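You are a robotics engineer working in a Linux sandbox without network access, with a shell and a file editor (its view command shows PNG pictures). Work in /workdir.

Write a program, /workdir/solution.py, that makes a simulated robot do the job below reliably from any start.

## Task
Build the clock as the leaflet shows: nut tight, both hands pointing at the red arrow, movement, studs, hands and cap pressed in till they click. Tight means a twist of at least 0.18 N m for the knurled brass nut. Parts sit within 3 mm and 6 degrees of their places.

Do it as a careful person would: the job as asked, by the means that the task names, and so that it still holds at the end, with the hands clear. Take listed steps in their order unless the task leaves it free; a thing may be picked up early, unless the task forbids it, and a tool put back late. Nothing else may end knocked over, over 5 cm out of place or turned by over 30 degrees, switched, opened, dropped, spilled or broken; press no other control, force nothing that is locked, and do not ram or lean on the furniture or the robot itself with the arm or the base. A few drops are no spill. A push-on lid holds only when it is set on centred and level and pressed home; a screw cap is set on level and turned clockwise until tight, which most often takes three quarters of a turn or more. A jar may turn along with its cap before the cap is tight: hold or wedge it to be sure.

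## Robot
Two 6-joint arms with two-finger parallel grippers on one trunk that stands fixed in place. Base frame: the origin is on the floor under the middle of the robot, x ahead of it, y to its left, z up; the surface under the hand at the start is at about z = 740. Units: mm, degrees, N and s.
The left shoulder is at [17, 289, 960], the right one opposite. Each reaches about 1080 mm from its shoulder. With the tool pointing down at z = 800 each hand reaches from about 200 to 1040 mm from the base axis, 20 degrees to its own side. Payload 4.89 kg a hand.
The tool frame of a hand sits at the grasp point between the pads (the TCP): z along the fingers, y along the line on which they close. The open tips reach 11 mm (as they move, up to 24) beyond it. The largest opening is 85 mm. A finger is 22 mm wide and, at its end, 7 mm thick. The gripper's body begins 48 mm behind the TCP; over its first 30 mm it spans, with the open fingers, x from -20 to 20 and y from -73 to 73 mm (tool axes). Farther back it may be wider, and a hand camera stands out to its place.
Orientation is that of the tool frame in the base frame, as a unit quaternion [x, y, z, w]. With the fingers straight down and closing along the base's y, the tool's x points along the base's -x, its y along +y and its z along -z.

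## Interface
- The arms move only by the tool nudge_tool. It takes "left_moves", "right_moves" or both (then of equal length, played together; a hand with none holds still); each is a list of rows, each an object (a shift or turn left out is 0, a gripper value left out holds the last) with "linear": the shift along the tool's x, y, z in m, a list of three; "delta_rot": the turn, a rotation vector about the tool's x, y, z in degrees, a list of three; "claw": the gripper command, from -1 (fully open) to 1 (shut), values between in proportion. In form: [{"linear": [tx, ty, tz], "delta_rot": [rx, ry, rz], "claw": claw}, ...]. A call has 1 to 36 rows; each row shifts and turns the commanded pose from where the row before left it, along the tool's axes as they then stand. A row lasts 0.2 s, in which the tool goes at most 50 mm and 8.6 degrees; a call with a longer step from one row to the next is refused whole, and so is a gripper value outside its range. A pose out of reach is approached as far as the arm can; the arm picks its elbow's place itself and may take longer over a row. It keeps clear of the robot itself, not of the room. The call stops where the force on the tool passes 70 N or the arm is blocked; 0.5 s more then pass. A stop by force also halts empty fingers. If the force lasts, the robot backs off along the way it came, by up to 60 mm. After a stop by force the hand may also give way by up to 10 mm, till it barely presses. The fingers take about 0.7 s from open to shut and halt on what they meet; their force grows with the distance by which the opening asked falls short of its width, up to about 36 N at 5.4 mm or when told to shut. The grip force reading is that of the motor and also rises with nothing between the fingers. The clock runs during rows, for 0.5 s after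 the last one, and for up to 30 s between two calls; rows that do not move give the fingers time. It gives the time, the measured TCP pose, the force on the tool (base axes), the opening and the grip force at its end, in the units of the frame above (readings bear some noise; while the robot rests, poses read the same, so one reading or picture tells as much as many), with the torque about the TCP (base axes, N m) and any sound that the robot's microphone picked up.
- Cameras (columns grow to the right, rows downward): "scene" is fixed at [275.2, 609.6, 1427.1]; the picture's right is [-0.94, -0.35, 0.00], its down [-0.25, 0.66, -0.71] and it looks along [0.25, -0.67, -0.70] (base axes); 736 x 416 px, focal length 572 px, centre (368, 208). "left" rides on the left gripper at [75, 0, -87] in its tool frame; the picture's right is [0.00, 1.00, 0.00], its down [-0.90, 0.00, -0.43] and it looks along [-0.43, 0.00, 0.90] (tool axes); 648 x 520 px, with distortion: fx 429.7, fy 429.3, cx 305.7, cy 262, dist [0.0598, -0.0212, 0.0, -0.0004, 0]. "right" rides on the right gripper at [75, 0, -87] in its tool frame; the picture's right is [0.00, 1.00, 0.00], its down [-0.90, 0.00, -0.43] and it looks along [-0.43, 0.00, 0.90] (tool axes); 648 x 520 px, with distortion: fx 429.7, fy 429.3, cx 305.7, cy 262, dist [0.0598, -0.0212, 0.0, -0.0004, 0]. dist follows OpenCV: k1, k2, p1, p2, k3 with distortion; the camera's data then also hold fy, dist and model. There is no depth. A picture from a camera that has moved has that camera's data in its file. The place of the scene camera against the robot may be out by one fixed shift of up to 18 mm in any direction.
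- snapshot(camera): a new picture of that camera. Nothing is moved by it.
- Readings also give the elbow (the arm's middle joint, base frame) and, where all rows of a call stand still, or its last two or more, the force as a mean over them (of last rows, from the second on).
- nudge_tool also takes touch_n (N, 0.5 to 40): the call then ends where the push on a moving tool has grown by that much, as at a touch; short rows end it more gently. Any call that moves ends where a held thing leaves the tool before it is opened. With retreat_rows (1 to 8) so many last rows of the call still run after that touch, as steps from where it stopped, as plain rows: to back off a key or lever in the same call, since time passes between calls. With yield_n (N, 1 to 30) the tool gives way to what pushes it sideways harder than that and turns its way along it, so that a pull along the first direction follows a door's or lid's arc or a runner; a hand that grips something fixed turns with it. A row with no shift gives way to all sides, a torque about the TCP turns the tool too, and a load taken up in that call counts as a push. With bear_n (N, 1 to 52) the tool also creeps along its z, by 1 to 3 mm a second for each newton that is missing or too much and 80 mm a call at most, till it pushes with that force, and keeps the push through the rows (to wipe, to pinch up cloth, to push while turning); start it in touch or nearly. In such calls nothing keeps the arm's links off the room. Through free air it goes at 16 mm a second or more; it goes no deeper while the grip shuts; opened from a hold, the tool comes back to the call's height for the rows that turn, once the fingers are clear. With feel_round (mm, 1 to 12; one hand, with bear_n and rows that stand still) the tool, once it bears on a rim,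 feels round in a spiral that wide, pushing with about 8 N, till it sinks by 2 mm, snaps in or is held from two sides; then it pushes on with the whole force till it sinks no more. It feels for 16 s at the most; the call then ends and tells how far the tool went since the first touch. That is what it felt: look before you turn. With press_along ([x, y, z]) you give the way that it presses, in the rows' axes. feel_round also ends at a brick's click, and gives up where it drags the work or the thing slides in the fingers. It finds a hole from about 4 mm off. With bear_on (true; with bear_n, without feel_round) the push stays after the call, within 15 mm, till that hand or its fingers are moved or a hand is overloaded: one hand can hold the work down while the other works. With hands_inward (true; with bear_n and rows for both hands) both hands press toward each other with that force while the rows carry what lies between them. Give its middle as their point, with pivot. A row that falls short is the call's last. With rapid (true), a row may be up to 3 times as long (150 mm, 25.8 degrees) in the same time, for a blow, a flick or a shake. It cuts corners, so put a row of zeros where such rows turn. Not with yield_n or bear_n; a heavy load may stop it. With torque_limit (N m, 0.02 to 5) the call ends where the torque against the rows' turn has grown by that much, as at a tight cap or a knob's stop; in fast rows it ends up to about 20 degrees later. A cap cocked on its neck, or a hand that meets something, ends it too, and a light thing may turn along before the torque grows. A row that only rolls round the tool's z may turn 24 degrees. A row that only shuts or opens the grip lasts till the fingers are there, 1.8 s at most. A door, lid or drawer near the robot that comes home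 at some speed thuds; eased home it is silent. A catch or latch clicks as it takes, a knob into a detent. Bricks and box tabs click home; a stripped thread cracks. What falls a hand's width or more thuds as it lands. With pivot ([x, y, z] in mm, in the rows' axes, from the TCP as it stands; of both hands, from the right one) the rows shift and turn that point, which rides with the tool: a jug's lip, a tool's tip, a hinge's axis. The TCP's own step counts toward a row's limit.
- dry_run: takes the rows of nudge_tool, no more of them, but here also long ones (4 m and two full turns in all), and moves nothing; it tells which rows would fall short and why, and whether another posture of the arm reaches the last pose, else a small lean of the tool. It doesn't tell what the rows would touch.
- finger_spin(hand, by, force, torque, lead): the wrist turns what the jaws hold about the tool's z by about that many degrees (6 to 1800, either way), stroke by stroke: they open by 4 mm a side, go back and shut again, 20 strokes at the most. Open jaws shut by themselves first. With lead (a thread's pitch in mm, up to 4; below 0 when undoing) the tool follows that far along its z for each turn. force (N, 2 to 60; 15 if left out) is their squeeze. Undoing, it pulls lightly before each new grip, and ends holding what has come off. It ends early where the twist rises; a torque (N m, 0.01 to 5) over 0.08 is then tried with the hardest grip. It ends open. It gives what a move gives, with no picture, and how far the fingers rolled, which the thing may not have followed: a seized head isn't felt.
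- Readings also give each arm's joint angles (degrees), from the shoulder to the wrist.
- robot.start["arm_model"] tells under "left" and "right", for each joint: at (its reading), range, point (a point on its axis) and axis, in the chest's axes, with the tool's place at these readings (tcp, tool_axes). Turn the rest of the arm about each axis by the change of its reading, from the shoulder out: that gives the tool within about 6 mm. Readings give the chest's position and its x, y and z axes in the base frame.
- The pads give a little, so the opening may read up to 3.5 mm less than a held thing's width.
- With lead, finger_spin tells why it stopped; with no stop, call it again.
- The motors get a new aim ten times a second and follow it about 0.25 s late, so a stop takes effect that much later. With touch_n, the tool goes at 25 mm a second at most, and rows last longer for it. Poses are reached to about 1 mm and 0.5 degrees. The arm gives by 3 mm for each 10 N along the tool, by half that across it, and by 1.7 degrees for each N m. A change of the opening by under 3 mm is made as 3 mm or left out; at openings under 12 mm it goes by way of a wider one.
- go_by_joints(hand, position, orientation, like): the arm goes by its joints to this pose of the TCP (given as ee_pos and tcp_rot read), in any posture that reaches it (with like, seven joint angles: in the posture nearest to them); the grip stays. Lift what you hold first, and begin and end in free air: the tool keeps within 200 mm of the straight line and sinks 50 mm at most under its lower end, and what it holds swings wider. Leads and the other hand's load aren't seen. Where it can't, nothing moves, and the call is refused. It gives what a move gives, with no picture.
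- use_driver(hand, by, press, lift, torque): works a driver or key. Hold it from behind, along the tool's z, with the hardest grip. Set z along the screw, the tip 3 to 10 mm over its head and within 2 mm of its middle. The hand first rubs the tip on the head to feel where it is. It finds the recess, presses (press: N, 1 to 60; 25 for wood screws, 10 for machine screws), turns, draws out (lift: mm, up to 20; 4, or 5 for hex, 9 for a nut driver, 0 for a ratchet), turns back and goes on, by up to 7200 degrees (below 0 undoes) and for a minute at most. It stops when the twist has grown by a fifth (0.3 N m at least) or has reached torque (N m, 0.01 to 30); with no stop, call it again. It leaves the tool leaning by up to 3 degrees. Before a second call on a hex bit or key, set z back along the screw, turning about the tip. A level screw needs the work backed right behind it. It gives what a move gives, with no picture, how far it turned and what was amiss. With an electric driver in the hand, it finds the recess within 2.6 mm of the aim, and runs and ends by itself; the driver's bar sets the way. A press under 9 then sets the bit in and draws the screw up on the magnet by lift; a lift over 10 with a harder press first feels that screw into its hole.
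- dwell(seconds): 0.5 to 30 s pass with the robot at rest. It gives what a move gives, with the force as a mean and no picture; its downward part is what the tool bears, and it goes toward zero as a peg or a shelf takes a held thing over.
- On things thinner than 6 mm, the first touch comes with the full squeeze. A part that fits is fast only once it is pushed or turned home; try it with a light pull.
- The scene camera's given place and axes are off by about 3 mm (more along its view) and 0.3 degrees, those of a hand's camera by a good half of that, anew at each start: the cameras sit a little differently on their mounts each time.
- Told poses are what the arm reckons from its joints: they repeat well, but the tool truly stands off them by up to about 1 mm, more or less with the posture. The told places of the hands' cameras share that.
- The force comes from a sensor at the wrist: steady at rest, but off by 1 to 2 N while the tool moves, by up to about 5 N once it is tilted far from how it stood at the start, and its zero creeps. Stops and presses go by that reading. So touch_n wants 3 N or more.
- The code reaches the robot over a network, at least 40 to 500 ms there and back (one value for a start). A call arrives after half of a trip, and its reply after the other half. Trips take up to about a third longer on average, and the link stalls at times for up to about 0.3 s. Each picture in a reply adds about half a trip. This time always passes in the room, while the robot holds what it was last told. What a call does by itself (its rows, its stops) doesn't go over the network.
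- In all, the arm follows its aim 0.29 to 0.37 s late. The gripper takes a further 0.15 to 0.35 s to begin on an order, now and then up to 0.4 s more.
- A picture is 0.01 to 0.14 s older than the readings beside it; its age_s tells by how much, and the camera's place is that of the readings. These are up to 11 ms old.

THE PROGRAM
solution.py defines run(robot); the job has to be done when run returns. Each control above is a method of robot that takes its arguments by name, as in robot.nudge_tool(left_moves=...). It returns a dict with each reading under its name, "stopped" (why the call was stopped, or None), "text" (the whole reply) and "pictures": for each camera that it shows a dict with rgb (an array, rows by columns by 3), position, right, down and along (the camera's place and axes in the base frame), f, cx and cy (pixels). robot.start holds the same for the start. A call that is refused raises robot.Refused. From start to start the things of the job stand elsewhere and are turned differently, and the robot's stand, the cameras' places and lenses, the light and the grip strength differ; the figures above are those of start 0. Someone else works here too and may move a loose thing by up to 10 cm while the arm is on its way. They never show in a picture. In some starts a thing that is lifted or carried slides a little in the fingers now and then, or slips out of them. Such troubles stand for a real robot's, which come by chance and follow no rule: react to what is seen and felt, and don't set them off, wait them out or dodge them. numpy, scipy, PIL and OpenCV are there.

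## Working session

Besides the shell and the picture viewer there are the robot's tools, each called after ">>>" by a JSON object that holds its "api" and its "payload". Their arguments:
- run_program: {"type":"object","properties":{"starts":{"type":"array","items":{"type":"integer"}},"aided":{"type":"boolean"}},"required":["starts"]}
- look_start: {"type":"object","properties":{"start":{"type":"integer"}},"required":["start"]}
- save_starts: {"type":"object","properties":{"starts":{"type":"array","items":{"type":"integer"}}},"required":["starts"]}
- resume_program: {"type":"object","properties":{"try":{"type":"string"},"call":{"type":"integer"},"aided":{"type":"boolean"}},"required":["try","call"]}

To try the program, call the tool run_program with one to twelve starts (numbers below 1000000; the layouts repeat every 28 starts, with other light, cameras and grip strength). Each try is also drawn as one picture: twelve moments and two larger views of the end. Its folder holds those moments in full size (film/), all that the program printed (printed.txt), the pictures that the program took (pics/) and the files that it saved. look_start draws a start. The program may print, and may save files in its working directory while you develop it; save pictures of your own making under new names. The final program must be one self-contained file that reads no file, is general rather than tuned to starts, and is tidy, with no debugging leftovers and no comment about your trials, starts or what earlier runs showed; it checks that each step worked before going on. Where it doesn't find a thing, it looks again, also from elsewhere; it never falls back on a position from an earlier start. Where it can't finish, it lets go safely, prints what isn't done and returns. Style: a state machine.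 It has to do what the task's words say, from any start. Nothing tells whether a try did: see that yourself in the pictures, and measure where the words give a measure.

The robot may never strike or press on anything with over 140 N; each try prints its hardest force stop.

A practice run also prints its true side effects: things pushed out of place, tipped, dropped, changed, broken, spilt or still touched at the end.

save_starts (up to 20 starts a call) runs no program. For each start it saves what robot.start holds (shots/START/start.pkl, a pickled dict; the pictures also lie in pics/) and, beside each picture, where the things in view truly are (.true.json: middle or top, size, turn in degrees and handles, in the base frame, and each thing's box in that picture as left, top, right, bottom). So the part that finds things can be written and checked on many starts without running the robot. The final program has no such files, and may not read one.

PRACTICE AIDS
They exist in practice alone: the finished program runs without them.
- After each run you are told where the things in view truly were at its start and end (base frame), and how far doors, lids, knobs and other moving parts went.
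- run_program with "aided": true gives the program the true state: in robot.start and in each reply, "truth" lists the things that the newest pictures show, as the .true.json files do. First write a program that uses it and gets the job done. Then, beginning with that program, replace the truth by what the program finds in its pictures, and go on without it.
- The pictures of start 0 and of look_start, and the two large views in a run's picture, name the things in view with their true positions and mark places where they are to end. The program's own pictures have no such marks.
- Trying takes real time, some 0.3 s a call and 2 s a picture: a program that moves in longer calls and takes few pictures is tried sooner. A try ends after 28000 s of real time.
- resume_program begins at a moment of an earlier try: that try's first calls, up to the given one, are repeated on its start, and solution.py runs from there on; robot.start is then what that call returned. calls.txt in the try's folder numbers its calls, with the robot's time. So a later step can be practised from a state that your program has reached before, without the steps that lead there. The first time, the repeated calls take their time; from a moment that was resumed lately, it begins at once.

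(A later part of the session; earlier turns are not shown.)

View /workdir/v/m.png

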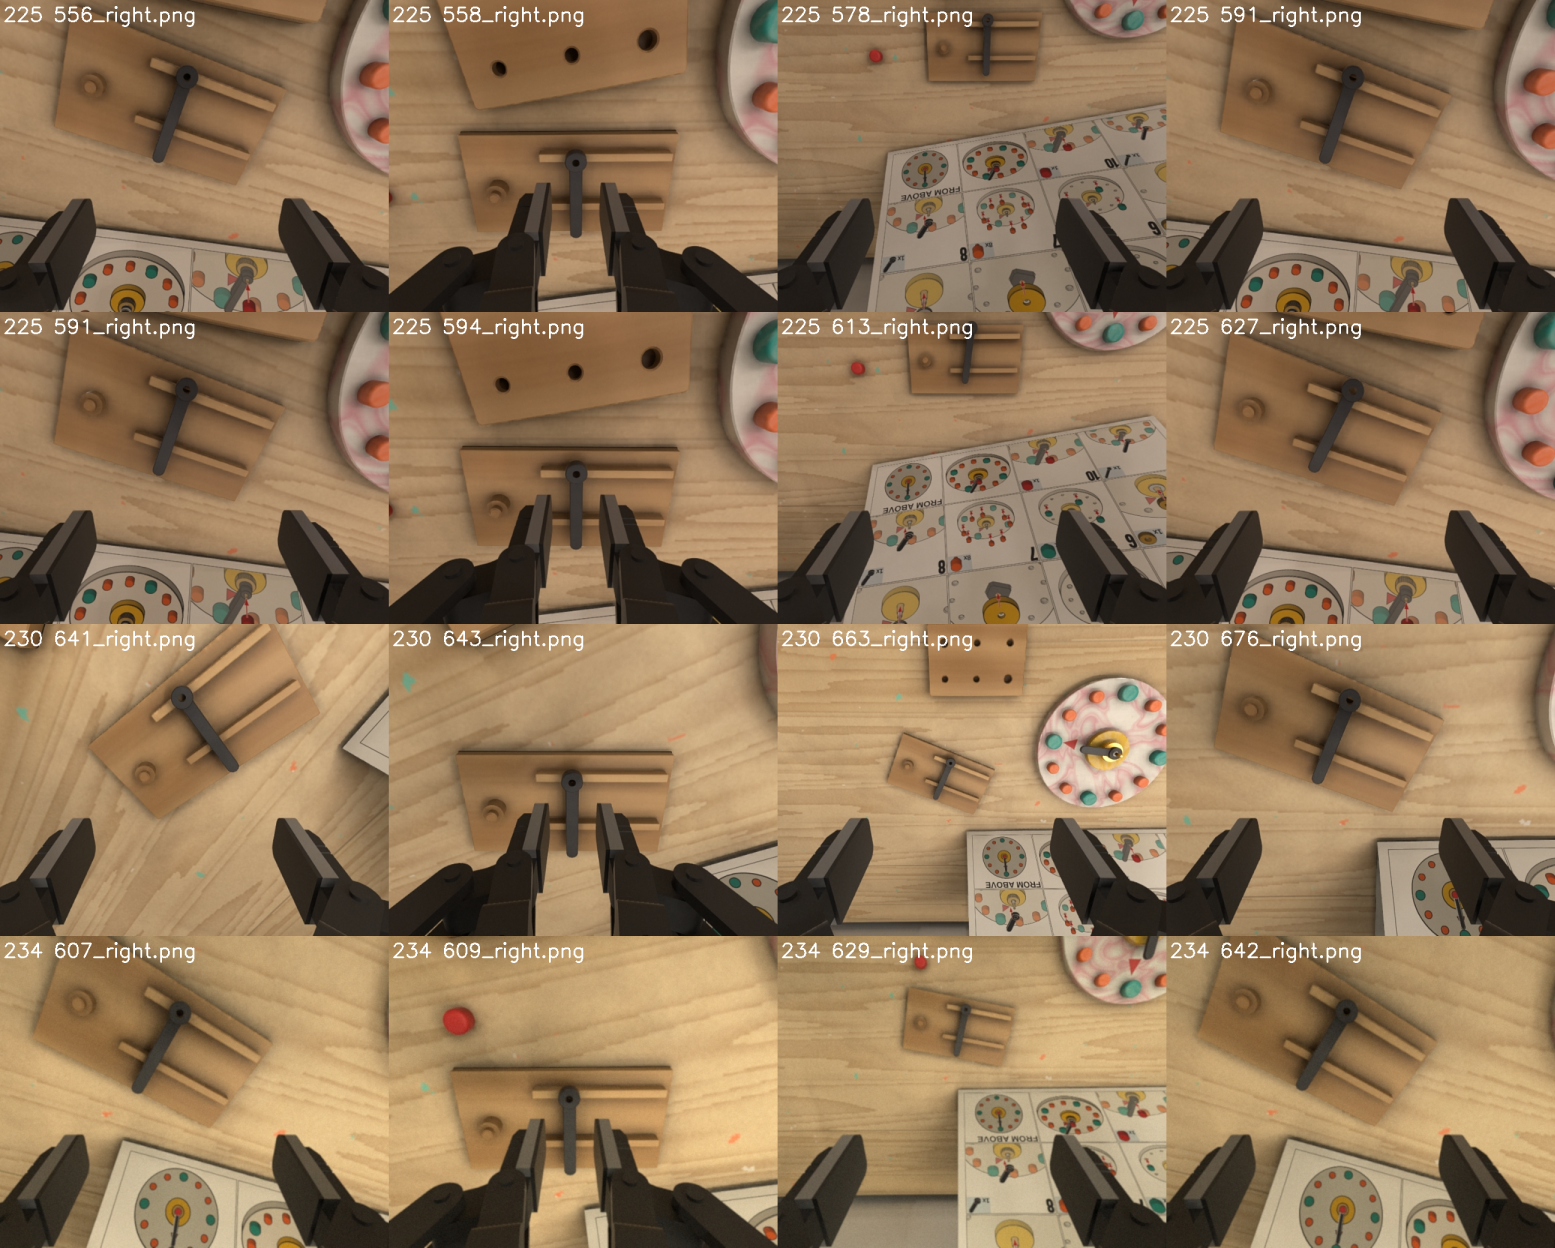

